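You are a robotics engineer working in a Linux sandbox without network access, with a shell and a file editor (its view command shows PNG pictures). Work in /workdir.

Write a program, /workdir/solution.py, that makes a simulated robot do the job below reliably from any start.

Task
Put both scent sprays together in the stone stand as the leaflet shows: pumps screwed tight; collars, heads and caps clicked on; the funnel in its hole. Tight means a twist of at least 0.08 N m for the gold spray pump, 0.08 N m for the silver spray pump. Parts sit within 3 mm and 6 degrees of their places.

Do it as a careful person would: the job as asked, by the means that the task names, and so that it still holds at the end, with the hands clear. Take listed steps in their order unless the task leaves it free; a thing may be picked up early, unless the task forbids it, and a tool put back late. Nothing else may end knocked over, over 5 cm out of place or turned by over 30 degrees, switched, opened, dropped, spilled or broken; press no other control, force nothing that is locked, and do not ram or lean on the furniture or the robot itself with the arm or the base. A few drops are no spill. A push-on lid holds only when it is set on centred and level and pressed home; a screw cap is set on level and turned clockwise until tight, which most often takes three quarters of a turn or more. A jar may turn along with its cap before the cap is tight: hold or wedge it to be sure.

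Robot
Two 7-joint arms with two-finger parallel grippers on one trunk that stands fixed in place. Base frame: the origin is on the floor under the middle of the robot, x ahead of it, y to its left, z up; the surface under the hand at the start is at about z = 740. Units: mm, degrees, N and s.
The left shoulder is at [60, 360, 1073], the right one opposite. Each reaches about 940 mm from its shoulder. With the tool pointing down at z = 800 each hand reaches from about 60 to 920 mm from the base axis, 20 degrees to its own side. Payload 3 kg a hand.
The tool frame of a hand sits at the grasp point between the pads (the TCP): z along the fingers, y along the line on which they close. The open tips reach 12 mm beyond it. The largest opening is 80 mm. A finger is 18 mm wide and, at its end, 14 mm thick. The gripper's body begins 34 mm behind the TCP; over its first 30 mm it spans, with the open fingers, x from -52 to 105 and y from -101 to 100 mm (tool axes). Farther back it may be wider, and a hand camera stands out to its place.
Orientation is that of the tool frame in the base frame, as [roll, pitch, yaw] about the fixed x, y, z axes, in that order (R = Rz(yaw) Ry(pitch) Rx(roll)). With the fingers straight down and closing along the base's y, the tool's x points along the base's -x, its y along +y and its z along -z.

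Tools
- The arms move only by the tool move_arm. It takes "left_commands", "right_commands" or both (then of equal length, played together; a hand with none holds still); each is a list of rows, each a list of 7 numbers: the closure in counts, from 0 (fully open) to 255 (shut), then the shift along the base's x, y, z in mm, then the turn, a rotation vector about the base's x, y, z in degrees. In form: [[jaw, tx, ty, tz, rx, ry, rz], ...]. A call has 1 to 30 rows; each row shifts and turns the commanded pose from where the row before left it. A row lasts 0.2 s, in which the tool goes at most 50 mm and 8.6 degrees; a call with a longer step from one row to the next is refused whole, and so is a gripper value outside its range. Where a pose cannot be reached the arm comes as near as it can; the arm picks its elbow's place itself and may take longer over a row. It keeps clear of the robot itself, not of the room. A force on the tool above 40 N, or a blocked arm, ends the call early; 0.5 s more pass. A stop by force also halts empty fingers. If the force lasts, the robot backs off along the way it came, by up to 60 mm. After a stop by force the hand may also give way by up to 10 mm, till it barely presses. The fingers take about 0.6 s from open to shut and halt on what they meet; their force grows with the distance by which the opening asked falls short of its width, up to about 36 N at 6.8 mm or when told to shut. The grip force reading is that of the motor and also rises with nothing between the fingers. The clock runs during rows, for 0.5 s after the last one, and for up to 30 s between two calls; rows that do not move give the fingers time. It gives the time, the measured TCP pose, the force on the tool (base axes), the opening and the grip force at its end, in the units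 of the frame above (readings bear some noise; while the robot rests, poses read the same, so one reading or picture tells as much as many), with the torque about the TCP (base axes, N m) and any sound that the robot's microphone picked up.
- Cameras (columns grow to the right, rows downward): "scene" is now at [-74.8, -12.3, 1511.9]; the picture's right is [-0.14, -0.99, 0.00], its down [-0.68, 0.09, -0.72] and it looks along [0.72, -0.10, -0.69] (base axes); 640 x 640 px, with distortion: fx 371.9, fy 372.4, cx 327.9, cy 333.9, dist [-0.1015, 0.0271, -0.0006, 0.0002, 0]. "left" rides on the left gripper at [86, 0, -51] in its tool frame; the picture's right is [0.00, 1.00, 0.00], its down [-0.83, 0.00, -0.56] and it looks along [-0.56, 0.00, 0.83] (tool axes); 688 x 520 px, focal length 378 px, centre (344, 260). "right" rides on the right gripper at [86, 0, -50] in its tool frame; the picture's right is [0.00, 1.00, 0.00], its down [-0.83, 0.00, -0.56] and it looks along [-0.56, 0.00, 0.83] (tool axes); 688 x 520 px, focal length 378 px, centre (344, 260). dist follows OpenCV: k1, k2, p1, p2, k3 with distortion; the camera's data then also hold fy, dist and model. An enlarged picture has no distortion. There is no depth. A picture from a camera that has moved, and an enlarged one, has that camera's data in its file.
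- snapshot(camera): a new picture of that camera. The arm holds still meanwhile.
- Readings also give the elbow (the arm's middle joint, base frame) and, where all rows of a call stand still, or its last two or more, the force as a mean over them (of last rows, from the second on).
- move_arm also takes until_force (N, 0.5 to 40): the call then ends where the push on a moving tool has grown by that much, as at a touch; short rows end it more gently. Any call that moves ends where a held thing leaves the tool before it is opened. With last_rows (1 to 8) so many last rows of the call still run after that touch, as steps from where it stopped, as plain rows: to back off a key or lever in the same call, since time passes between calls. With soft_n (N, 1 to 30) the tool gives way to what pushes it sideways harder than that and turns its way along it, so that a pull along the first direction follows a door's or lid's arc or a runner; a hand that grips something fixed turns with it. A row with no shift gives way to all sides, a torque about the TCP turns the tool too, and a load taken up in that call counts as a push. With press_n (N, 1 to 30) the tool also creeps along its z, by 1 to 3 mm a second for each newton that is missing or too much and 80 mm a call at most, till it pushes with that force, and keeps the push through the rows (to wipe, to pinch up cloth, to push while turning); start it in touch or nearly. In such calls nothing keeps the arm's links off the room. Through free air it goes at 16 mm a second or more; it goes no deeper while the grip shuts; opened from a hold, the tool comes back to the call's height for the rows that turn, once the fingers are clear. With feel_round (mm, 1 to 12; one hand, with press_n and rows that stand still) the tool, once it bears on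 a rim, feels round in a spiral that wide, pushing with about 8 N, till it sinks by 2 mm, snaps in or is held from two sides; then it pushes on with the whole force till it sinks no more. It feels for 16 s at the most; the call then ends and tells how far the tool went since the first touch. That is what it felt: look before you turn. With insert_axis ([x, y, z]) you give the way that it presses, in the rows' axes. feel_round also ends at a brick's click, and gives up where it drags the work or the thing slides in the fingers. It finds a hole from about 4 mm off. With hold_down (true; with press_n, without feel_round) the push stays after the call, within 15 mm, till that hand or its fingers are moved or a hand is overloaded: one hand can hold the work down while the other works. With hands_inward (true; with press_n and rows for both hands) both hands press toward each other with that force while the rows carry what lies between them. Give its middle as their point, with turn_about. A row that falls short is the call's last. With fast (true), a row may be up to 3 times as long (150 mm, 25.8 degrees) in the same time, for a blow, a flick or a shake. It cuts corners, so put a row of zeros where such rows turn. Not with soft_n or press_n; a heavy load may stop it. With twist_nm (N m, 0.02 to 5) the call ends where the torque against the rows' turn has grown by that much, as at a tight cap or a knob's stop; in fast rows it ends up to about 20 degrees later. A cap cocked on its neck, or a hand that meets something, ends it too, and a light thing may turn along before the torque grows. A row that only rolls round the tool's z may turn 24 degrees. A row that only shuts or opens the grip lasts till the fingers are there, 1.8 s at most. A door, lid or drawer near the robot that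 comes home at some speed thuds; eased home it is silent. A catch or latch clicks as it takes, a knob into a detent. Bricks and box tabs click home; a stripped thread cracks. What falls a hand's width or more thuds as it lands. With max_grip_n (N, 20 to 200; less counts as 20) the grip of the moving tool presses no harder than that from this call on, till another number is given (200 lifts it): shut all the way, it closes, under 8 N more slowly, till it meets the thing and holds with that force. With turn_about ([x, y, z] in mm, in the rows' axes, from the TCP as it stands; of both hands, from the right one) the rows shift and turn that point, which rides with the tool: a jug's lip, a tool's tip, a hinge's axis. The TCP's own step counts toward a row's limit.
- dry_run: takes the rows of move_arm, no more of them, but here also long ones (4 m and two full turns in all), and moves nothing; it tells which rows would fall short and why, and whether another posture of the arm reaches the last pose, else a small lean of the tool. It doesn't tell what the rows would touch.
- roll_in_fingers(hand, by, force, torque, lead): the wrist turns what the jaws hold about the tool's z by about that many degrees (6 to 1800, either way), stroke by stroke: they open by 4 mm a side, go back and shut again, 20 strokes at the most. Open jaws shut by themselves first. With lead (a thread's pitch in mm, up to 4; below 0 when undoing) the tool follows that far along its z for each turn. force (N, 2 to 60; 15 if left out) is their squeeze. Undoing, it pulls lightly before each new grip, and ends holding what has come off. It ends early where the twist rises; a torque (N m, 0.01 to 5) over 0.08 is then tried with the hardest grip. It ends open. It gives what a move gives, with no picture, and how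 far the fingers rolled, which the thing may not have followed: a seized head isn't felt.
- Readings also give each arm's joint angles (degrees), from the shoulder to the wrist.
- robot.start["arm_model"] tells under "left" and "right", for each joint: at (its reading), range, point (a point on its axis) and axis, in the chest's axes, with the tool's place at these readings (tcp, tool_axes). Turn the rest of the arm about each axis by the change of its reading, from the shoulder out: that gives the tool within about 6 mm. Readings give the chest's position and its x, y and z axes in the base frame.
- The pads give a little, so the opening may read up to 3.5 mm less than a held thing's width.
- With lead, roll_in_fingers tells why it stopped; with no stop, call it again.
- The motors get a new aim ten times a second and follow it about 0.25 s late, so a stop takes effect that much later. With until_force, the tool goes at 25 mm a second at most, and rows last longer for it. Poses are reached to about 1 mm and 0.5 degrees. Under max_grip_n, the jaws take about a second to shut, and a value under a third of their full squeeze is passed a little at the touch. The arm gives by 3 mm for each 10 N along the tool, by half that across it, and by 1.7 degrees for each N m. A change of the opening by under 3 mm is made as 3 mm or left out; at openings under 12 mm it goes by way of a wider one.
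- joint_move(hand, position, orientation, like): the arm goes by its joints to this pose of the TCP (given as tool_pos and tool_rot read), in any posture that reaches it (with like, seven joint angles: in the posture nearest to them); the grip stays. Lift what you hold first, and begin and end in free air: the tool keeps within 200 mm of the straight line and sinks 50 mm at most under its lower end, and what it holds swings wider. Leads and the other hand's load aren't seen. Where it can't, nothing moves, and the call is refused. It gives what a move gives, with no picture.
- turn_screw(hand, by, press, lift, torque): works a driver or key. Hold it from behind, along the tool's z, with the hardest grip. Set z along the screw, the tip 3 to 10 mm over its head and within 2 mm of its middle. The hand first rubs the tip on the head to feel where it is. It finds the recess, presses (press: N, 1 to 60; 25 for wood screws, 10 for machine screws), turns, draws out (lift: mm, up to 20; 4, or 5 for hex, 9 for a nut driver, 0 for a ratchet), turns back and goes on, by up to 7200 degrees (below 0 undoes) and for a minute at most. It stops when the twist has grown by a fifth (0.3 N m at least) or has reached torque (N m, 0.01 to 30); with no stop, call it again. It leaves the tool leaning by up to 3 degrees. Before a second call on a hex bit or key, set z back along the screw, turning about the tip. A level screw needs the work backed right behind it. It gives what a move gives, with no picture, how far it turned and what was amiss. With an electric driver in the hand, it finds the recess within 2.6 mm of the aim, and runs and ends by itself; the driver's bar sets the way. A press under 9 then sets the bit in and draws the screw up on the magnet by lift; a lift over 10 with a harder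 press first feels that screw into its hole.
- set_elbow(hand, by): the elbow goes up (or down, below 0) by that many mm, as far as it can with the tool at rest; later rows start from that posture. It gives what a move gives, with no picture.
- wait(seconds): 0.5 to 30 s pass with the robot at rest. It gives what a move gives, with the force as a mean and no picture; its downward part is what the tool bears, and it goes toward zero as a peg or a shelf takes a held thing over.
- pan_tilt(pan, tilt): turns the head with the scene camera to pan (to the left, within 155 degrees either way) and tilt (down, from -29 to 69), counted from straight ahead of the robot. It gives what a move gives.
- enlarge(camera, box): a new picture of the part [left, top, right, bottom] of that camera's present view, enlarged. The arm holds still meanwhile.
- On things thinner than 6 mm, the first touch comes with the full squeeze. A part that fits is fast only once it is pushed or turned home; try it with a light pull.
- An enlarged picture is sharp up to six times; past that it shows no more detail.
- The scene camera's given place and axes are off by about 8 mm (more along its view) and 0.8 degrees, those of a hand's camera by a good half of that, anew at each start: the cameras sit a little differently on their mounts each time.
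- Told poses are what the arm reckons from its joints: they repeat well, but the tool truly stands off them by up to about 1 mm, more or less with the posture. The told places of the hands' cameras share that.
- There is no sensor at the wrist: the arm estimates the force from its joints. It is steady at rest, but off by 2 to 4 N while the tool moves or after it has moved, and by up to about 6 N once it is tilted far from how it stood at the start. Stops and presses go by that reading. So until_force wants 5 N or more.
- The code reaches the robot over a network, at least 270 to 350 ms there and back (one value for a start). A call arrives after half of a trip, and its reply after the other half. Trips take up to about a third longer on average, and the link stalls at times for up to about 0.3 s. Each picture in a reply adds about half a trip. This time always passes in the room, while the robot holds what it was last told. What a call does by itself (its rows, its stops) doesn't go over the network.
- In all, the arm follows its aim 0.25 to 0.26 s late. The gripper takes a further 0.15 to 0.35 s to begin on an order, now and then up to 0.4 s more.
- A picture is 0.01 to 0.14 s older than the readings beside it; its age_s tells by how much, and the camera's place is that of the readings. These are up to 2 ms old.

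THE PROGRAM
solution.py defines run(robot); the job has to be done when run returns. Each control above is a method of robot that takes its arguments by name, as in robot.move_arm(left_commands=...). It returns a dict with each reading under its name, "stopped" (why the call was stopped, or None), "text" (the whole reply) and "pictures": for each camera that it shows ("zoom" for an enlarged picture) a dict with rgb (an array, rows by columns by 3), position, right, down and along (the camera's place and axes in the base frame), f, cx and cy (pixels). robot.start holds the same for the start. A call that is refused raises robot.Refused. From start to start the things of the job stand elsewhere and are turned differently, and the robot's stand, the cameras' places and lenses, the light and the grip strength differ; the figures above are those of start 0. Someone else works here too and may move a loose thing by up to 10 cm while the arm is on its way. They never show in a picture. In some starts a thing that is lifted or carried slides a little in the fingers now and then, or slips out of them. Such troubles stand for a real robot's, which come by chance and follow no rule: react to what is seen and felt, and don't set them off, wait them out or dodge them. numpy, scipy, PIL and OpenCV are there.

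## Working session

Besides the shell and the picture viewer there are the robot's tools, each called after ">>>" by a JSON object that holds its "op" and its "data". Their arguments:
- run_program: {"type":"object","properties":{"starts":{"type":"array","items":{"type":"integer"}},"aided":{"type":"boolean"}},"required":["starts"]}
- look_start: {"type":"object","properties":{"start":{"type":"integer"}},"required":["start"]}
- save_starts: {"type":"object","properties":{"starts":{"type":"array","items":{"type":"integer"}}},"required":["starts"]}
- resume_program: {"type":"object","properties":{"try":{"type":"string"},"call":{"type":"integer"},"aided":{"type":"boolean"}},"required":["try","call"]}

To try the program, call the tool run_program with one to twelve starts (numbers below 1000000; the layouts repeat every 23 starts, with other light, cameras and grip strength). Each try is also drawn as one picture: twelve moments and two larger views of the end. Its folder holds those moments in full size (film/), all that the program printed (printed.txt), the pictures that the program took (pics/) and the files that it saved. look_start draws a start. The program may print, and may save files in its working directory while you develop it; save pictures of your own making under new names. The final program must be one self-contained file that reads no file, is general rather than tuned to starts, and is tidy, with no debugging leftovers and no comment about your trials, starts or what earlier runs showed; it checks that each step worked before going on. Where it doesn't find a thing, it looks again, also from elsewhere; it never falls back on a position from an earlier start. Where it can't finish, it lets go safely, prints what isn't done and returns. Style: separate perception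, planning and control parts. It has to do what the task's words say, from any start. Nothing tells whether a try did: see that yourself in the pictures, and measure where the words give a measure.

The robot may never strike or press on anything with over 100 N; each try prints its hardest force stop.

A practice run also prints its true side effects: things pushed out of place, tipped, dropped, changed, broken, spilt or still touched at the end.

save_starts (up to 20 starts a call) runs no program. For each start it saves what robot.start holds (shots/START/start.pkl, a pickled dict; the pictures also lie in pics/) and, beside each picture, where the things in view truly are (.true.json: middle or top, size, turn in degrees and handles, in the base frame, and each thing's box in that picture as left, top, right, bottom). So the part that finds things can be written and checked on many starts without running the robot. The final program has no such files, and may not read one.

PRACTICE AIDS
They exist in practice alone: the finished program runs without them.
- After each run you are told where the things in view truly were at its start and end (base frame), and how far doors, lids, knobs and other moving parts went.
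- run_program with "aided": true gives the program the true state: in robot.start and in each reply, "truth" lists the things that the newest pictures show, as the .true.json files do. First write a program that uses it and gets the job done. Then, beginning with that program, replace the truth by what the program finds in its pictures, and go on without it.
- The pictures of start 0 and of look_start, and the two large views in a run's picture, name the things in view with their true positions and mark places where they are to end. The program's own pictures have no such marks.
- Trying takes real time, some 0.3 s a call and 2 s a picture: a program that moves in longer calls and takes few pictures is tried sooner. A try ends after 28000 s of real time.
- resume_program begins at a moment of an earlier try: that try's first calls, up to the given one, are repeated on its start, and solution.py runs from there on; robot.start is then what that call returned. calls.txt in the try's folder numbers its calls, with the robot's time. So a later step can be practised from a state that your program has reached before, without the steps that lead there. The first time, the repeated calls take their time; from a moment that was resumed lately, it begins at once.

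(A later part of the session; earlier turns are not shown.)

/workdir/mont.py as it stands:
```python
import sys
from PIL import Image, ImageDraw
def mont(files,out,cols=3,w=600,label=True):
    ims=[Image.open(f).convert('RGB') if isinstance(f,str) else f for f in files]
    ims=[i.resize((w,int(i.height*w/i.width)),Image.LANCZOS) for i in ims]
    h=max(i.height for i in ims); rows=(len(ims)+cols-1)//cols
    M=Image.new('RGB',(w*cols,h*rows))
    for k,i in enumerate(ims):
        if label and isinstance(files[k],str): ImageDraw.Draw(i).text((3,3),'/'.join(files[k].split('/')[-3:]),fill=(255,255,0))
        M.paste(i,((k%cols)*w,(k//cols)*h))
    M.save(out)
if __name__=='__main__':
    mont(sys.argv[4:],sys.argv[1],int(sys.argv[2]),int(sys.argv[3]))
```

View /workdir/tmp/m.png

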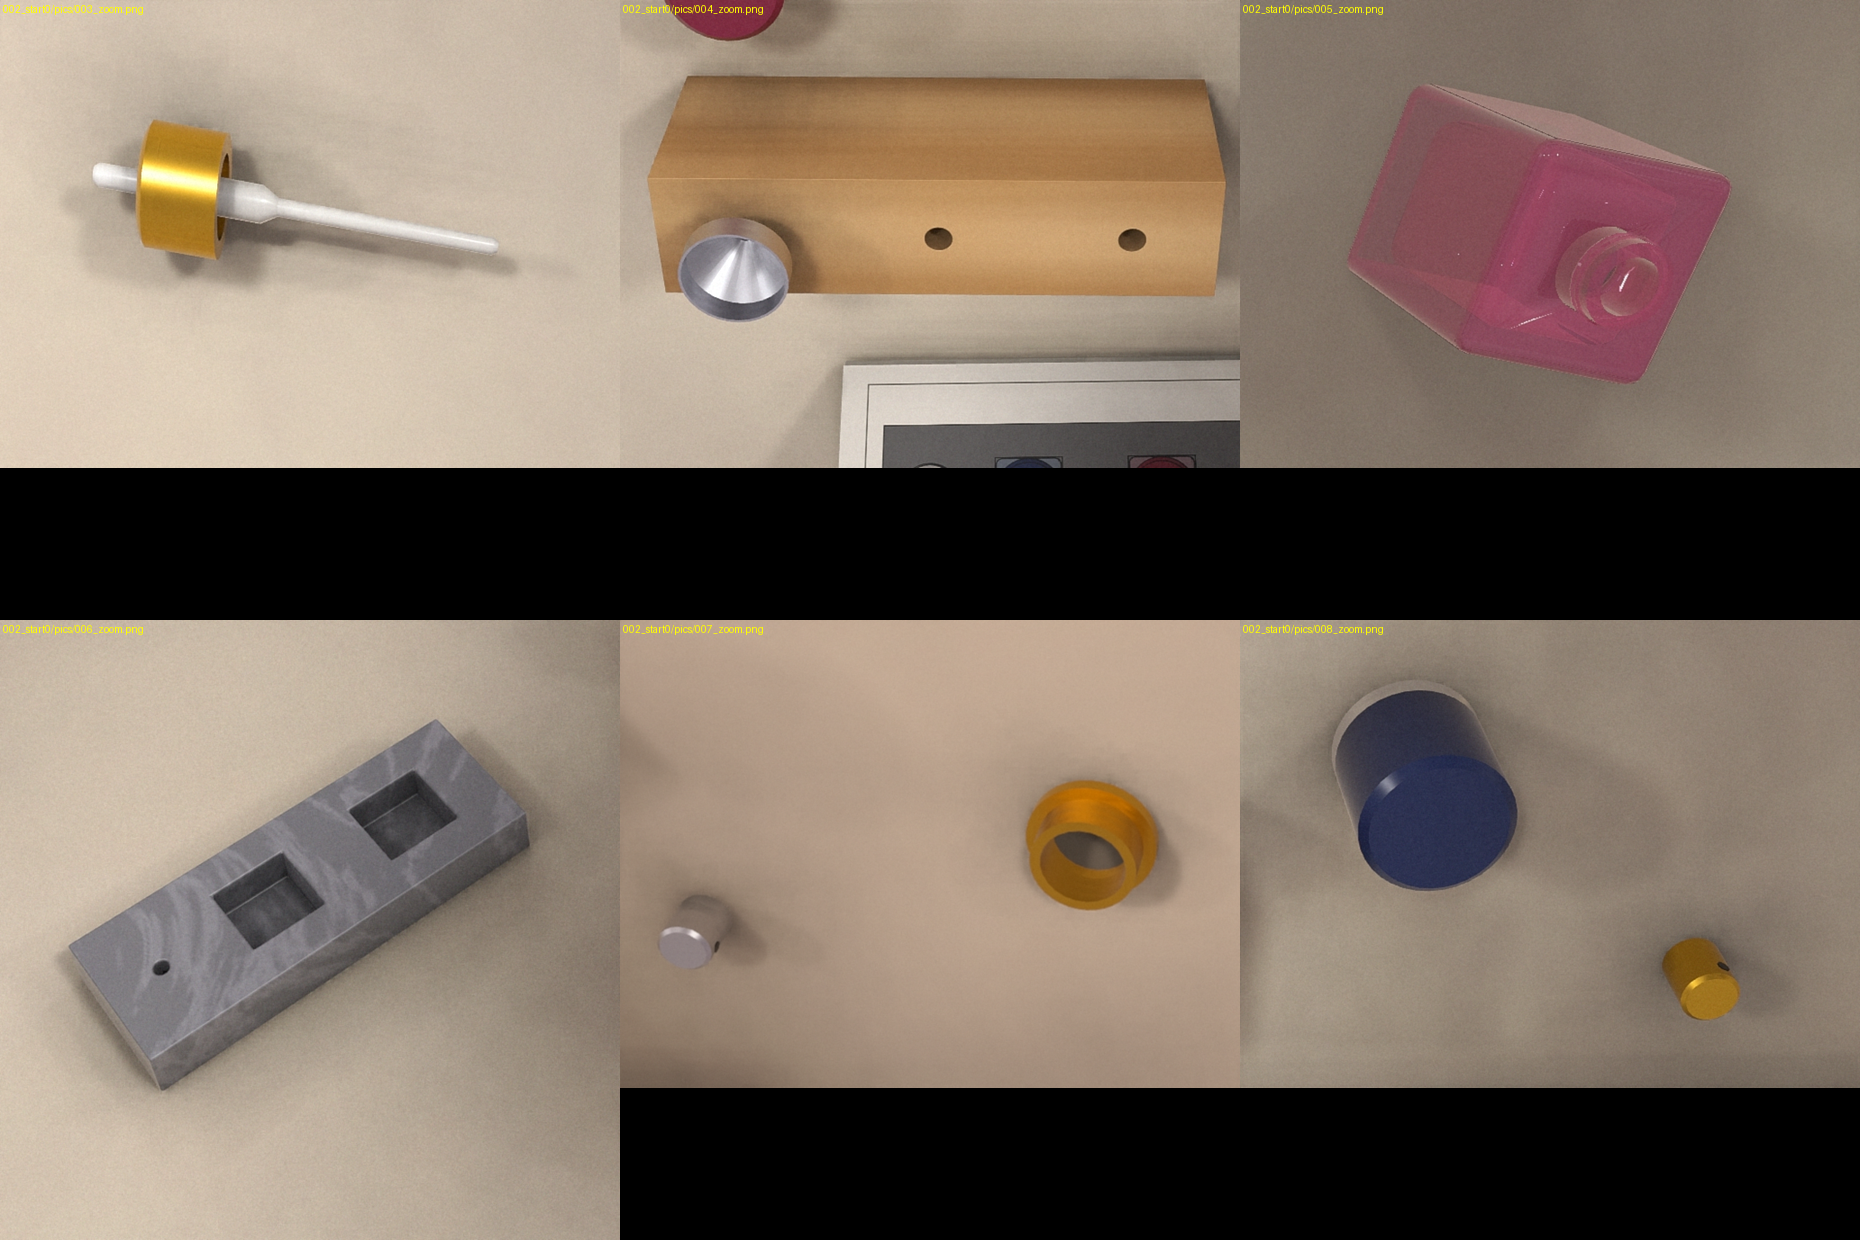

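```bash
cd /workdir; cat > tmp/a.py <<'EOF'
import pickle,json,numpy as np,sys
sys.path.insert(0,'.')
from mont import mont
from PIL import Image, ImageDraw
ims=[]
for s in range(20):
    d=pickle.load(open(f'shots/{s}/start.pkl','rb'))
    t=json.load(open(f'shots/{s}/pics/000_scene.true.json'))['things']
    print(s,'L',d['left_tool_pos'],d['left_tool_rot'],'R',d['right_tool_pos'],d['right_tool_rot'],'chest',d['chest position'],d['head pan, tilt'],d['pictures']['scene']['position'],len(t))
    if s<20:
        print('   ',' | '.join(f"{x['name'].replace('spray ','').replace('flacon','fl')} {int(x['centre'][0])},{int(x['centre'][1])},{int(x['centre'][2])} y{int(x['yaw'])} t{x['tilt']}" for x in t))
    im=Image.fromarray(d['pictures']['scene']['rgb']).crop((60,150,580,540)); ImageDraw.Draw(im).text((3,3),str(s),fill=(255,0,0)); ims.append(im)
mont(ims[:12],'tmp/m1.png',3,660); mont(ims[12:],'tmp/m2.png',3,660)
import collections
S=collections.defaultdict(set)
for s in range(20):
    for x in json.load(open(f'shots/{s}/pics/000_scene.true.json'))['things']: S[x['name']].add(tuple(x['size']))
print(dict(S))
EOF
python3 tmp/a.py
```

```text
0 L [568.0, 318.4, 1061.5] [180.0, 0.1, -179.9] R [578.0, -244.3, 1081.2] [-180.0, 0.0, -179.9] chest [0.2, 0.0, 1073.0] [-7.9, 43.6] [ -74.8  -12.3 1511.9] 13
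    stone stand 458,128,753 y124 t0 | pink fl 565,-83,777 y-10 t0 | blue fl 657,56,777 y-151 t0 | little funnel 735,-325,800 y-90 t0 | gold pump 551,-290,751 y81 t90 | gold collar 718,211,747 y-94 t0 | gold head 766,-63,748 y-113 t0 | red fl cap 667,-328,758 y179 t0 | silver pump 474,-73,751 y10 t90 | silver collar 804,332,747 y-63 t0 | silver head 745,102,748 y163 t0 | blue fl cap 707,-141,758 y92 t0 | scent leaflet 918,-95,873 y-88 t0
1 L [517.7, 176.3, 1077.1] [-180.0, -0.1, -180.0] R [558.9, -220.3, 1068.2] [-180.0, 0.1, -179.9] chest [-0.1, 0.1, 1073.0] [3.0, 45.3] [ -75.7    4.7 1509.2] 12
    stone stand 650,65,753 y-95 t0 | pink fl 618,256,777 y24 t0 | blue fl 729,230,777 y-123 t0 | little funnel 735,-225,800 y-90 t0 | gold pump 574,-85,751 y-47 t90 | gold collar 737,333,747 y-24 t0 | gold head 572,-190,748 y161 t0 | red fl cap 483,71,758 y81 t0 | silver pump 749,-30,751 y34 t90 | silver collar 743,130,747 y63 t0 | silver head 639,-222,748 y168 t0 | blue fl cap 741,70,758 y80 t0
2 L [553.7, 327.0, 1072.7] [179.9, 0.0, -179.9] R [666.5, -200.1, 1013.7] [180.0, -0.1, -180.0] chest [-0.0, -0.0, 1072.9] [3.2, 52.1] [ -82.7    4.5 1499.1] 12
    stone stand 420,17,753 y5 t0 | pink fl 717,235,777 y-49 t0 | blue fl 691,48,777 y-72 t0 | little funnel 735,-225,800 y-90 t0 | gold pump 554,-172,751 y125 t90 | gold collar 567,408,747 y81 t0 | gold head 699,133,748 y65 t0 | red fl cap 801,-89,758 y164 t0 | silver pump 775,19,751 y160 t90 | silver collar 636,472,747 y-125 t0 | silver head 686,386,748 y-169 t0 | blue fl cap 649,-291,758 y-61 t0
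3 L [485.7, 307.9, 1093.6] [-180.0, 0.0, -180.0] R [680.2, -158.5, 1000.2] [-180.0, 0.0, -180.0] chest [-0.1, 0.0, 1072.8] [6.0, 49.9] [ -80.6    8.9 1502.2] 13
    stone stand 520,100,753 y31 t0 | pink fl 591,332,777 y6 t0 | blue fl 730,351,777 y168 t0 | little funnel 735,-225,800 y-90 t0 | gold pump 597,-111,751 y27 t90 | gold collar 687,69,747 y-34 t0 | gold head 758,133,748 y-117 t0 | red fl cap 666,-214,758 y51 t0 | silver pump 456,-86,751 y21 t90 | silver collar 494,307,747 y-7 t0 | silver head 737,7,748 y-38 t0 | blue fl cap 670,-313,758 y61 t0 | scent leaflet 939,57,873 y-91 t0
4 L [581.4, 180.0, 1070.3] [-180.0, 0.0, -179.9] R [624.4, -295.1, 1035.6] [180.0, 0.0, -179.9] chest [0.2, 0.1, 1073.1] [4.0, 52.2] [ -82.8    5.6 1499. ] 12
    stone stand 455,39,753 y89 t0 | pink fl 540,366,777 y-123 t0 | blue fl 695,389,777 y143 t0 | little funnel 735,-275,800 y-90 t0 | gold pump 668,109,751 y-17 t90 | gold collar 654,255,747 y70 t0 | gold head 574,116,748 y54 t0 | red fl cap 644,-254,758 y130 t0 | silver pump 712,18,751 y168 t90 | silver collar 786,27,747 y172 t0 | silver head 618,-58,748 y97 t0 | blue fl cap 816,-204,758 y-38 t0
5 L [531.4, 231.0, 1009.2] [-180.0, -0.1, 180.0] R [471.0, -214.1, 1074.8] [-180.0, 0.0, -180.0] chest [-0.0, 0.1, 1073.2] [2.8, 48.7] [ -79.     4.2 1503.9] 12
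    stone stand 484,-87,753 y-90 t0 | pink fl 618,23,777 y-126 t0 | blue fl 530,248,777 y102 t0 | little funnel 735,-325,800 y-90 t0 | gold pump 618,172,751 y-151 t90 | gold collar 714,406,747 y67 t0 | gold head 673,80,748 y-29 t0 | red fl cap 598,-99,758 y-99 t0 | silver pump 664,-242,751 y44 t90 | silver collar 659,288,747 y-77 t0 | silver head 581,103,748 y-49 t0 | blue fl cap 530,-331,758 y149 t0
6 L [514.8, 333.2, 1026.4] [-180.0, 0.0, 180.0] R [620.4, -140.1, 1061.8] [-180.0, 0.0, -180.0] chest [0.1, 0.0, 1072.9] [-1.5, 43.7] [ -74.1   -2.4 1511.6] 13
    stone stand 658,243,753 y175 t0 | pink fl 803,213,777 y-113 t0 | blue fl 856,346,777 y-78 t0 | little funnel 785,-275,800 y-90 t0 | gold pump 732,149,751 y-28 t90 | gold collar 641,111,747 y-6 t0 | gold head 561,108,748 y109 t0 | red fl cap 654,1,758 y34 t0 | silver pump 577,-213,751 y-118 t90 | silver collar 750,62,747 y129 t0 | silver head 650,-50,748 y-177 t0 | blue fl cap 605,-124,758 y122 t0 | scent leaflet 974,-36,873 y-100 t0
7 L [589.2, 255.9, 1098.2] [-180.0, 0.0, -180.0] R [643.3, -218.9, 1023.9] [180.0, 0.0, -180.0] chest [-0.1, -0.1, 1072.9] [-3.3, 54.9] [ -86.    -4.6 1495.1] 12
    stone stand 508,64,753 y171 t0 | pink fl 627,188,777 y-7 t0 | blue fl 769,370,777 y16 t0 | little funnel 785,-275,800 y-90 t0 | gold pump 673,44,751 y113 t90 | gold collar 711,134,747 y90 t0 | gold head 733,-21,748 y132 t0 | red fl cap 686,-157,758 y78 t0 | silver pump 767,53,751 y62 t90 | silver collar 706,340,747 y144 t0 | silver head 590,-19,748 y-173 t0 | blue fl cap 712,-71,758 y-123 t0
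8 L [499.1, 258.8, 1083.2] [179.9, 0.0, -179.7] R [616.4, -238.2, 1072.4] [-179.9, -0.1, -179.9] chest [0.2, 0.1, 1072.9] [11.0, 54.1] [ -86.2   15.1 1496.4] 12
    stone stand 711,71,753 y171 t0 | pink fl 596,232,777 y72 t0 | blue fl 733,296,777 y102 t0 | little funnel 735,-225,800 y-90 t0 | gold pump 518,71,751 y-146 t90 | gold collar 438,232,747 y109 t0 | gold head 518,284,748 y38 t0 | red fl cap 626,-237,758 y92 t0 | silver pump 567,-45,751 y-103 t90 | silver collar 790,233,747 y-36 t0 | silver head 738,164,748 y-110 t0 | blue fl cap 780,-71,758 y-5 t0
9 L [615.5, 217.4, 1044.4] [-180.0, 0.0, -179.9] R [495.9, -225.8, 1017.6] [180.0, 0.0, 180.0] chest [-0.0, 0.1, 1073.1] [3.7, 51.3] [ -81.8    5.3 1500.2] 13
    stone stand 719,164,753 y25 t0 | pink fl 714,43,777 y-74 t0 | blue fl 671,349,777 y81 t0 | little funnel 785,-275,800 y-90 t0 | gold pump 705,-147,751 y111 t90 | gold collar 748,339,747 y-106 t0 | gold head 600,-72,748 y13 t0 | red fl cap 702,-56,758 y8 t0 | silver pump 767,-83,751 y-107 t90 | silver collar 537,135,747 y-3 t0 | silver head 619,1,748 y12 t0 | blue fl cap 546,-334,758 y153 t0 | scent leaflet 968,58,873 y-87 t0
10 L [447.6, 256.6, 1077.9] [-180.0, 0.0, -179.9] R [644.9, -113.2, 1082.6] [-180.0, 0.0, 180.0] chest [0.1, -0.0, 1073.1] [5.1, 47.7] [ -78.2    7.6 1505.5] 13
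    stone stand 621,208,753 y0 t0 | pink fl 676,298,777 y-126 t0 | blue fl 446,204,777 y56 t0 | little funnel 735,-175,800 y-90 t0 | gold pump 456,-28,751 y147 t90 | gold collar 753,331,747 y-120 t0 | gold head 564,-197,748 y128 t0 | red fl cap 657,-196,758 y-97 t0 | silver pump 635,-117,751 y-57 t90 | silver collar 709,414,747 y-167 t0 | silver head 632,24,748 y-111 t0 | blue fl cap 693,98,758 y-158 t0 | scent leaflet 938,42,873 y-81 t0
11 L [473.5, 303.9, 1087.4] [-180.0, 0.0, 180.0] R [589.0, -221.4, 993.7] [180.0, 0.0, -179.8] chest [0.2, 0.0, 1072.8] [9.5, 34.7] [ -68.5   15.9 1526.4] 12
    stone stand 719,83,753 y-82 t0 | pink fl 822,185,777 y-41 t0 | blue fl 839,298,777 y-100 t0 | little funnel 785,-225,800 y-90 t0 | gold pump 834,-23,751 y-102 t90 | gold collar 513,284,747 y141 t0 | gold head 638,135,748 y-151 t0 | red fl cap 682,-138,758 y139 t0 | silver pump 588,-3,751 y111 t90 | silver collar 693,274,747 y174 t0 | silver head 518,-54,748 y67 t0 | blue fl cap 718,-221,758 y-159 t0
12 L [580.2, 245.3, 1051.0] [-180.0, 0.0, 180.0] R [570.1, -233.7, 1088.3] [180.0, 0.0, -180.0] chest [-0.1, -0.0, 1073.2] [-1.7, 50.7] [ -81.1   -2.4 1501.1] 12
    stone stand 692,-50,753 y2 t0 | pink fl 731,39,777 y179 t0 | blue fl 809,138,777 y59 t0 | little funnel 735,-275,800 y-90 t0 | gold pump 678,105,751 y-81 t90 | gold collar 732,142,747 y-157 t0 | gold head 647,212,748 y33 t0 | red fl cap 523,34,758 y21 t0 | silver pump 783,-178,751 y132 t90 | silver collar 656,427,747 y-91 t0 | silver head 535,83,748 y-9 t0 | blue fl cap 908,-170,758 y95 t0
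13 L [556.5, 261.7, 1063.6] [180.0, 0.0, 180.0] R [551.6, -209.8, 1050.4] [180.0, 0.0, -179.9] chest [0.1, 0.0, 1073.0] [0.4, 47.5] [-7.7700e+01  6.0000e-01  1.5058e+03] 12
    stone stand 709,-14,753 y-141 t0 | pink fl 855,323,777 y-125 t0 | blue fl 663,202,777 y172 t0 | little funnel 735,-275,800 y-90 t0 | gold pump 566,-345,751 y68 t90 | gold collar 675,265,747 y164 t0 | gold head 802,111,748 y40 t0 | red fl cap 490,-168,758 y35 t0 | silver pump 537,116,751 y-75 t90 | silver collar 581,214,747 y28 t0 | silver head 820,272,748 y22 t0 | blue fl cap 492,10,758 y-90 t0
14 L [537.2, 427.4, 1085.4] [180.0, 0.0, -179.9] R [544.2, -96.8, 1063.3] [180.0, 0.0, -179.9] chest [-0.0, -0.0, 1073.1] [12.5, 48.2] [ -80.4   18.5 1504.8] 12
    stone stand 633,63,753 y-171 t0 | pink fl 684,333,777 y98 t0 | blue fl 910,430,777 y28 t0 | little funnel 785,-125,800 y-90 t0 | gold pump 808,265,751 y52 t90 | gold collar 592,262,747 y-132 t0 | gold head 533,268,748 y-129 t0 | red fl cap 496,-14,758 y-73 t0 | silver pump 653,-75,751 y93 t90 | silver collar 476,356,747 y-125 t0 | silver head 688,-121,748 y-89 t0 | blue fl cap 706,-40,758 y48 t0
15 L [548.7, 366.4, 1022.4] [180.0, 0.0, 180.0] R [576.2, -189.7, 1025.7] [-180.0, 0.0, -179.9] chest [-0.1, 0.0, 1073.1] [3.0, 49.0] [ -79.4    4.5 1503.6] 12
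    stone stand 764,240,753 y90 t0 | pink fl 563,348,777 y-98 t0 | blue fl 815,404,777 y-58 t0 | little funnel 785,-125,800 y-90 t0 | gold pump 675,94,751 y-139 t90 | gold collar 444,286,747 y-139 t0 | gold head 668,-190,748 y115 t0 | red fl cap 599,165,758 y57 t0 | silver pump 676,181,751 y52 t90 | silver collar 642,263,747 y-79 t0 | silver head 670,312,748 y138 t0 | blue fl cap 506,114,758 y155 t0
16 L [543.4, 181.4, 1026.7] [179.9, 0.0, 180.0] R [605.9, -291.6, 1027.3] [-180.0, 0.0, 180.0] chest [-0.1, 0.1, 1073.1] [7.4, 48.0] [ -79.   11. 1505.] 12
    stone stand 708,-31,753 y174 t0 | pink fl 656,360,777 y-153 t0 | blue fl 617,65,777 y-83 t0 | little funnel 735,-225,800 y-90 t0 | gold pump 706,175,751 y70 t90 | gold collar 757,267,747 y-22 t0 | gold head 648,199,748 y99 t0 | red fl cap 675,-214,758 y-26 t0 | silver pump 510,-157,751 y-33 t90 | silver collar 771,57,747 y114 t0 | silver head 540,130,748 y42 t0 | blue fl cap 552,-70,758 y-136 t0
17 L [488.4, 303.0, 1048.0] [-180.0, 0.0, -179.9] R [520.4, -153.4, 1018.7] [-180.0, 0.1, 179.9] chest [-0.0, 0.1, 1072.9] [7.1, 45.3] [ -76.2   10.9 1509.1] 12
    stone stand 730,135,753 y86 t0 | pink fl 707,369,777 y179 t0 | blue fl 784,279,777 y-27 t0 | little funnel 785,-175,800 y-90 t0 | gold pump 546,87,751 y-163 t90 | gold collar 605,443,747 y155 t0 | gold head 593,304,748 y-117 t0 | red fl cap 585,-144,758 y-165 t0 | silver pump 627,-214,751 y4 t90 | silver collar 852,305,747 y-165 t0 | silver head 829,207,748 y176 t0 | blue fl cap 648,-32,758 y-22 t0
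18 L [518.8, 202.7, 1034.1] [-180.0, -0.1, 180.0] R [576.7, -297.4, 1087.6] [-180.0, 0.0, -180.0] chest [-0.0, 0.0, 1073.0] [1.0, 44.4] [ -73.7    1.6 1509.6] 12
    stone stand 670,48,753 y93 t0 | pink fl 810,129,777 y169 t0 | blue fl 794,218,777 y44 t0 | little funnel 785,-275,800 y-90 t0 | gold pump 651,-148,751 y-59 t90 | gold collar 631,198,747 y-176 t0 | gold head 643,-268,748 y-46 t0 | red fl cap 582,-3,758 y125 t0 | silver pump 892,-191,751 y179 t90 | silver collar 572,249,747 y-97 t0 | silver head 695,239,748 y139 t0 | blue fl cap 824,-84,758 y-47 t0
19 L [637.5, 241.6, 1048.4] [-180.0, 0.0, -180.0] R [528.1, -173.1, 1081.7] [-180.0, 0.0, 180.0] chest [0.0, 0.1, 1073.0] [1.3, 48.0] [ -78.2    1.9 1505.1] 13
    stone stand 511,151,753 y170 t0 | pink fl 696,-67,777 y145 t0 | blue fl 770,100,777 y70 t0 | little funnel 735,-275,800 y-90 t0 | gold pump 497,-117,751 y-2 t90 | gold collar 508,-46,747 y-4 t0 | gold head 545,-252,748 y-82 t0 | red fl cap 663,3,758 y-66 t0 | silver pump 641,-255,751 y169 t90 | silver collar 826,367,747 y95 t0 | silver head 599,321,748 y93 t0 | blue fl cap 617,-67,758 y106 t0 | scent leaflet 962,91,873 y-93 t0
{'stone stand': {(190.0, 72.0, 26.0)}, 'pink flacon': {(34.0, 34.0, 74.0)}, 'blue flacon': {(34.0, 34.0, 74.0)}, 'little funnel': {(30.0, 30.0, 36.0)}, 'gold spray pump': {(21.0, 21.0, 73.0)}, 'gold collar': {(34.0, 34.0, 15.0)}, 'gold spray head': {(14.0, 14.0, 16.0)}, 'red flacon cap': {(34.0, 34.0, 37.0)}, 'silver spray pump': {(21.0, 21.0, 73.0)}, 'silver collar': {(34.0, 34.0, 15.0)}, 'silver spray head': {(14.0, 14.0, 16.0)}, 'blue flacon cap': {(34.0, 34.0, 37.0)}, 'scent spray leaflet': {(420.0, 193.0, 265.0)}}
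```

View /workdir/tmp/m1.png

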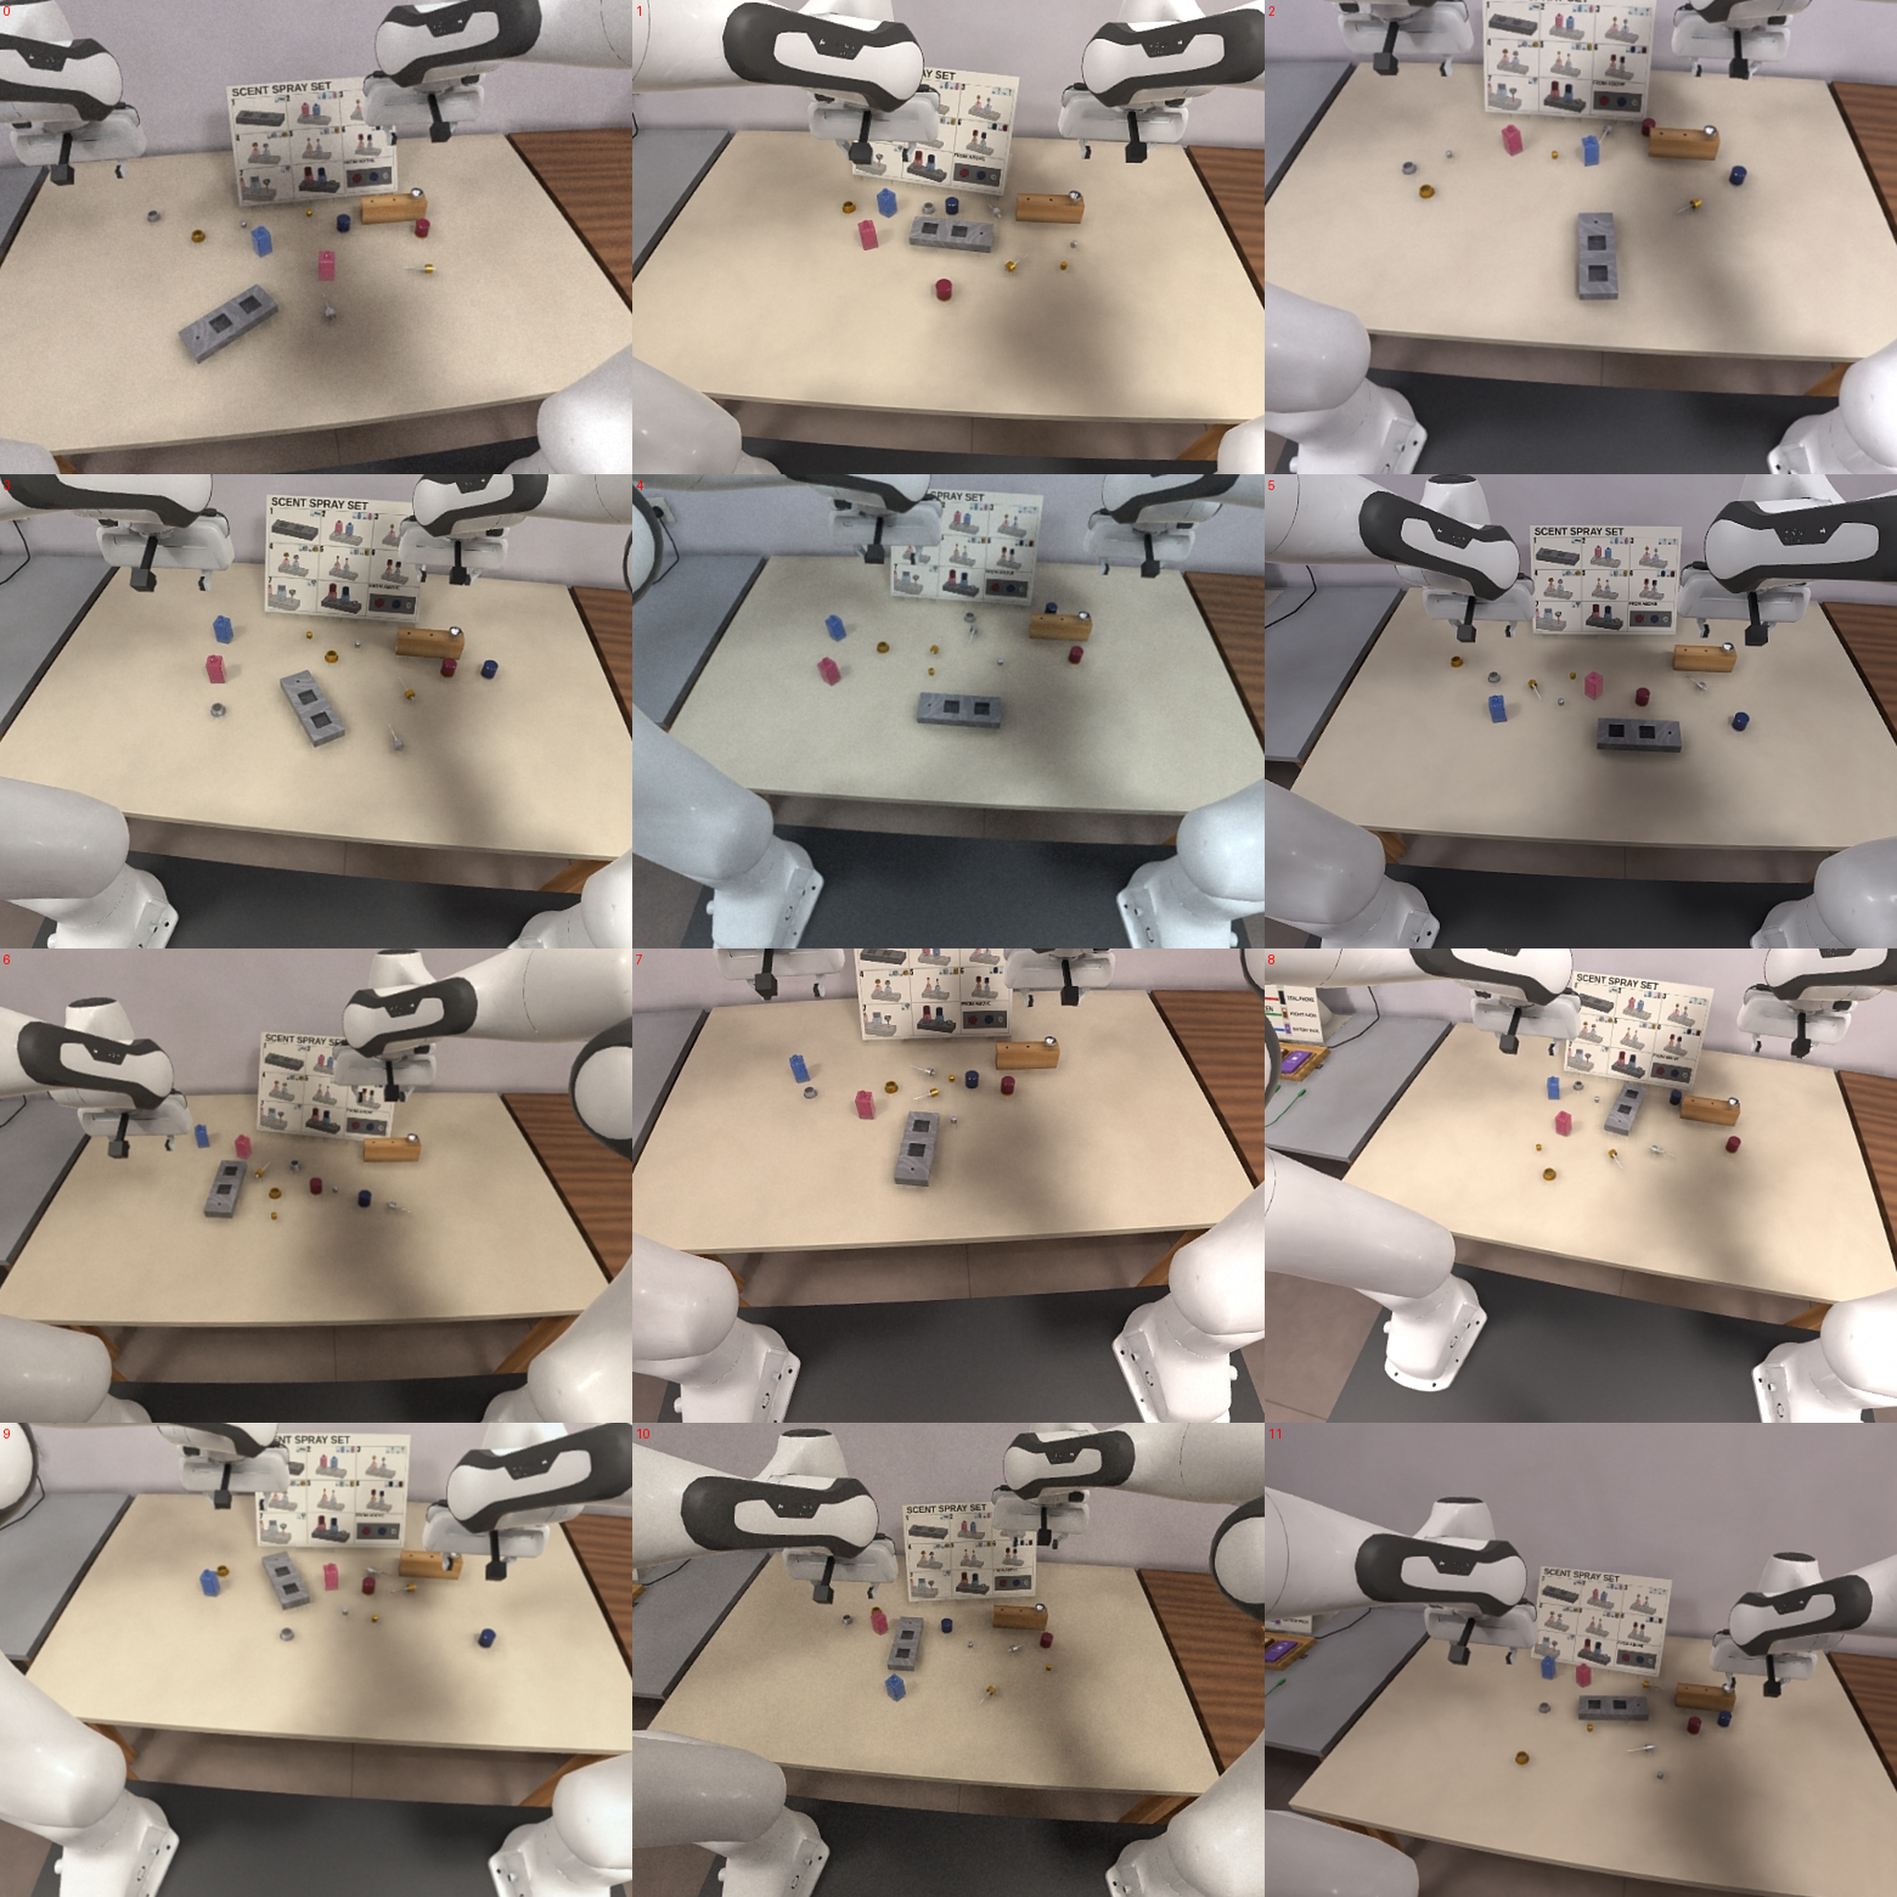

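```bash
cd /workdir; cat > solution.py <<'EOF'
import numpy as np, time, os
from scipy.spatial.transform import Rotation as Rot
def show(tag,r,t0):
    print('---',tag,round(time.time()-t0,2),'s real', list(r.keys()), {k:v['rgb'].shape for k,v in r.get('pictures',{}).items()})
    print(r['text'])
def run(robot):
    print(os.getcwd(), os.listdir('.'), os.cpu_count())
    t=time.time(); r=robot.move_arm(right_commands=[[0,0,0,-20,0,0,0]]*5); show('move',r,t)
    t=time.time(); r=robot.move_arm(right_commands=[[128,0,0,0,0,0,0]]*3); show('grip',r,t)
    t=time.time(); r=robot.snapshot(camera='right'); show('snap',r,t)
    t=time.time(); r=robot.enlarge(camera='right',box=[200,300,488,520]); show('enl',r,t)
    t=time.time(); r=robot.dry_run(right_commands=[[0,400,0,0,0,0,0],[0,0,0,0,0,0,170]]); show('dry',r,t); print({k:v for k,v in r.items() if k not in('text','pictures')})
    t=time.time(); r=robot.dry_run(right_commands=[[0,0,0,0,0,0,170],[0,0,0,0,0,0,60]]); show('dry',r,t)
    t=time.time(); r=robot.dry_run(right_commands=[[0,0,0,0,0,0,-170]]); show('dry',r,t)
    t=time.time(); r=robot.dry_run(left_commands=[[0,0,0,0,0,0,170],[0,0,0,0,0,0,60]]); show('dry',r,t)
    t=time.time(); r=robot.dry_run(left_commands=[[0,0,0,0,0,0,-170]]); show('dry',r,t)
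    t=time.time(); r=robot.wait(seconds=0.5); show('wait',r,t)
    t=time.time(); r=robot.joint_move(hand='left',position=[450,450,1000],orientation=[180,0,-120]); show('jm',r,t)
    t=time.time(); r=robot.pan_tilt(pan=0,tilt=45); show('pt',r,t)
    t=time.time(); r=robot.move_arm(right_commands=[[255,0,0,0,0,0,0]],left_commands=[[0,0,0,0,0,0,0]]); show('both',r,t)
    t=time.time(); r=robot.move_arm(right_commands=[[255,0,0,0,0,0,20]]*3); show('roll',r,t)
    t=time.time(); r=robot.move_arm(right_commands=[[255,0,0,-5,0,0,0]]*3,until_force=6); show('uf',r,t)
    t=time.time(); r=robot.set_elbow(hand='right',by=-30); show('elbow',r,t)
    t=time.time(); a=np.random.rand(500,500)
    for i in range(20): a@a
    print('cpu',time.time()-t)
EOF
```

```text
(no output)
```

>>> {"op": "run_program", "data": {"starts": [0]}}

```text
start 0: the program ran to its end; ended at 19 s after 16 calls; force stops 0; side effects: none; picture: runs/003_start0/film.png
truly, at the start (base frame, mm): stone stand middle [458.0, 128.0, 753.0], turned 124.0 degrees; pink flacon middle [565.0, -83.0, 777.0], turned -10.0 degrees; blue flacon middle [657.0, 56.0, 777.0], turned -151.0 degrees; little funnel middle [735.0, -325.0, 800.0], turned -90.0 degrees; gold spray pump middle [551.0, -290.0, 751.0], turned 81.0 degrees; gold collar middle [718.0, 211.0, 747.0], turned -94.0 degrees; gold spray head middle [766.0, -63.0, 748.0], turned -113.0 degrees; red flacon cap middle [667.0, -328.0, 758.0], turned 179.0 degrees; silver spray pump middle [474.0, -73.0, 751.0], turned 10.0 degrees; silver collar middle [804.0, 332.0, 747.0], turned -63.0 degrees; silver spray head middle [745.0, 102.0, 748.0], turned 163.0 degrees; blue flacon cap middle [707.0, -141.0, 758.0], turned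 92.0 degrees; scent spray leaflet middle [918.0, -95.0, 873.0], turned -88.0 degrees
truly, at the end (base frame, mm): stone stand middle [458.0, 128.0, 753.0], turned 124.0 degrees; pink flacon middle [565.0, -83.0, 777.0], turned -10.0 degrees; blue flacon middle [657.0, 56.0, 777.0], turned -151.0 degrees; little funnel middle [735.0, -325.0, 800.0], turned -90.0 degrees; gold spray pump middle [551.0, -290.0, 751.0], turned 81.0 degrees; gold collar middle [718.0, 211.0, 747.0], turned -94.0 degrees; gold spray head middle [766.0, -63.0, 748.0], turned -113.0 degrees; red flacon cap middle [667.0, -328.0, 758.0], turned 179.0 degrees; silver spray pump middle [474.0, -73.0, 751.0], turned 10.0 degrees; silver collar middle [804.0, 332.0, 747.0], turned -63.0 degrees; silver spray head middle [745.0, 102.0, 748.0], turned 163.0 degrees; blue flacon cap middle [707.0, -141.0, 758.0], turned 92.0 degrees; scent spray leaflet middle [918.0, -95.0, 873.0], turned -88.0 degrees
.0], [0.0, 1.0, 0.0], [0.0, 0.0, 1.0]]
head pan, tilt: [0.1, 45.1]
--- uf 0.64 s real ['stopped', 'text', 'time', 'left_tool_pos', 'left_tool_rot', 'left_contact_force', 'left_moment', 'left_gripper_width', 'left_grip_force', 'left_joint angles', 'left_elbow', 'right_tool_pos', 'right_tool_rot', 'right_contact_force', 'right_moment', 'right_gripper_width', 'right_grip_force', 'right_joint angles', 'right_elbow', "right joints allow a turn about the tool's z of", 'chest position', 'chest axes', 'head pan, tilt', 'pictures'] {}
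time: 15.7
left_tool_pos: [449.9, 449.5, 1000.5]
left_tool_rot: [179.9, 0.2, -120.0]
left_contact_force: [-0.1, 0.2, -0.8]
left_moment: [0.02, 0.03, 0.1]
left_gripper_width: 79.9
left_grip_force: 0.0
left_joint angles: [-31.6, -21.2, 18.9, 151.2, 8.6, 49.2, 40.4]
left_elbow: [38.1, 314.9, 1395.9]
right_tool_pos: [578.0, -244.2, 966.2]
right_tool_rot: [179.9, 0.0, -120.1]
right_contact_force: [-0.8, 1.2, -0.6]
right_moment: [-0.26, 0.0, -0.06]
right_gripper_width: 0.0
right_grip_force: 27.7
right_joint angles: [5.8, 5.0, 6.9, 129.1, -0.8, 46.1, -46.8]
right_elbow: [168.0, -339.0, 1380.7]
right joints allow a turn about the tool's z of: [160.0, -160.0]
chest position: [0.2, 0.0, 1073.0]
chest axes: [[1.0, 0.0, 0.0], [0.0, 1.0, 0.0], [0.0, 0.0, 1.0]]
head pan, tilt: [0.1, 45.1]
--- elbow 1.1 s real ['stopped', 'text', 'time', 'left_tool_pos', 'left_tool_rot', 'left_contact_force', 'left_moment', 'left_gripper_width', 'left_grip_force', 'left_joint angles', 'left_elbow', 'right_tool_pos', 'right_tool_rot', 'right_contact_force', 'right_moment', 'right_gripper_width', 'right_grip_force', 'right_joint angles', 'right_elbow', 'chest position', 'chest axes', 'head pan, tilt', 'pictures'] {}
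time: 18.4
left_tool_pos: [450.2, 449.8, 1000.2]
left_tool_rot: [179.9, 0.2, -120.1]
left_contact_force: [1.8, 0.8, -1.7]
left_moment: [-0.41, 0.23, 0.09]
left_gripper_width: 79.9
left_grip_force: 0.0
left_joint angles: [-31.6, -21.1, 18.9, 151.2, 8.6, 49.2, 40.4]
left_elbow: [39.0, 316.1, 1396.0]
right_tool_pos: [577.9, -244.3, 966.3]
right_tool_rot: [180.0, 0.0, -120.1]
right_contact_force: [0.0, 0.8, -0.3]
right_moment: [-0.12, 0.08, -0.04]
right_gripper_width: 0.0
right_grip_force: 28.2
right_joint angles: [-64.5, 25.5, 79.8, 127.5, -32.3, 52.4, -24.5]
right_elbow: [197.0, -460.0, 1351.9]
chest position: [0.2, -0.1, 1073.0]
chest axes: [[1.0, -0.0001, 0.0], [0.0001, 1.0, 0.0001], [0.0, -0.0001, 1.0]]
head pan, tilt: [0.1, 45.1]
cpu 0.06788754463195801
```

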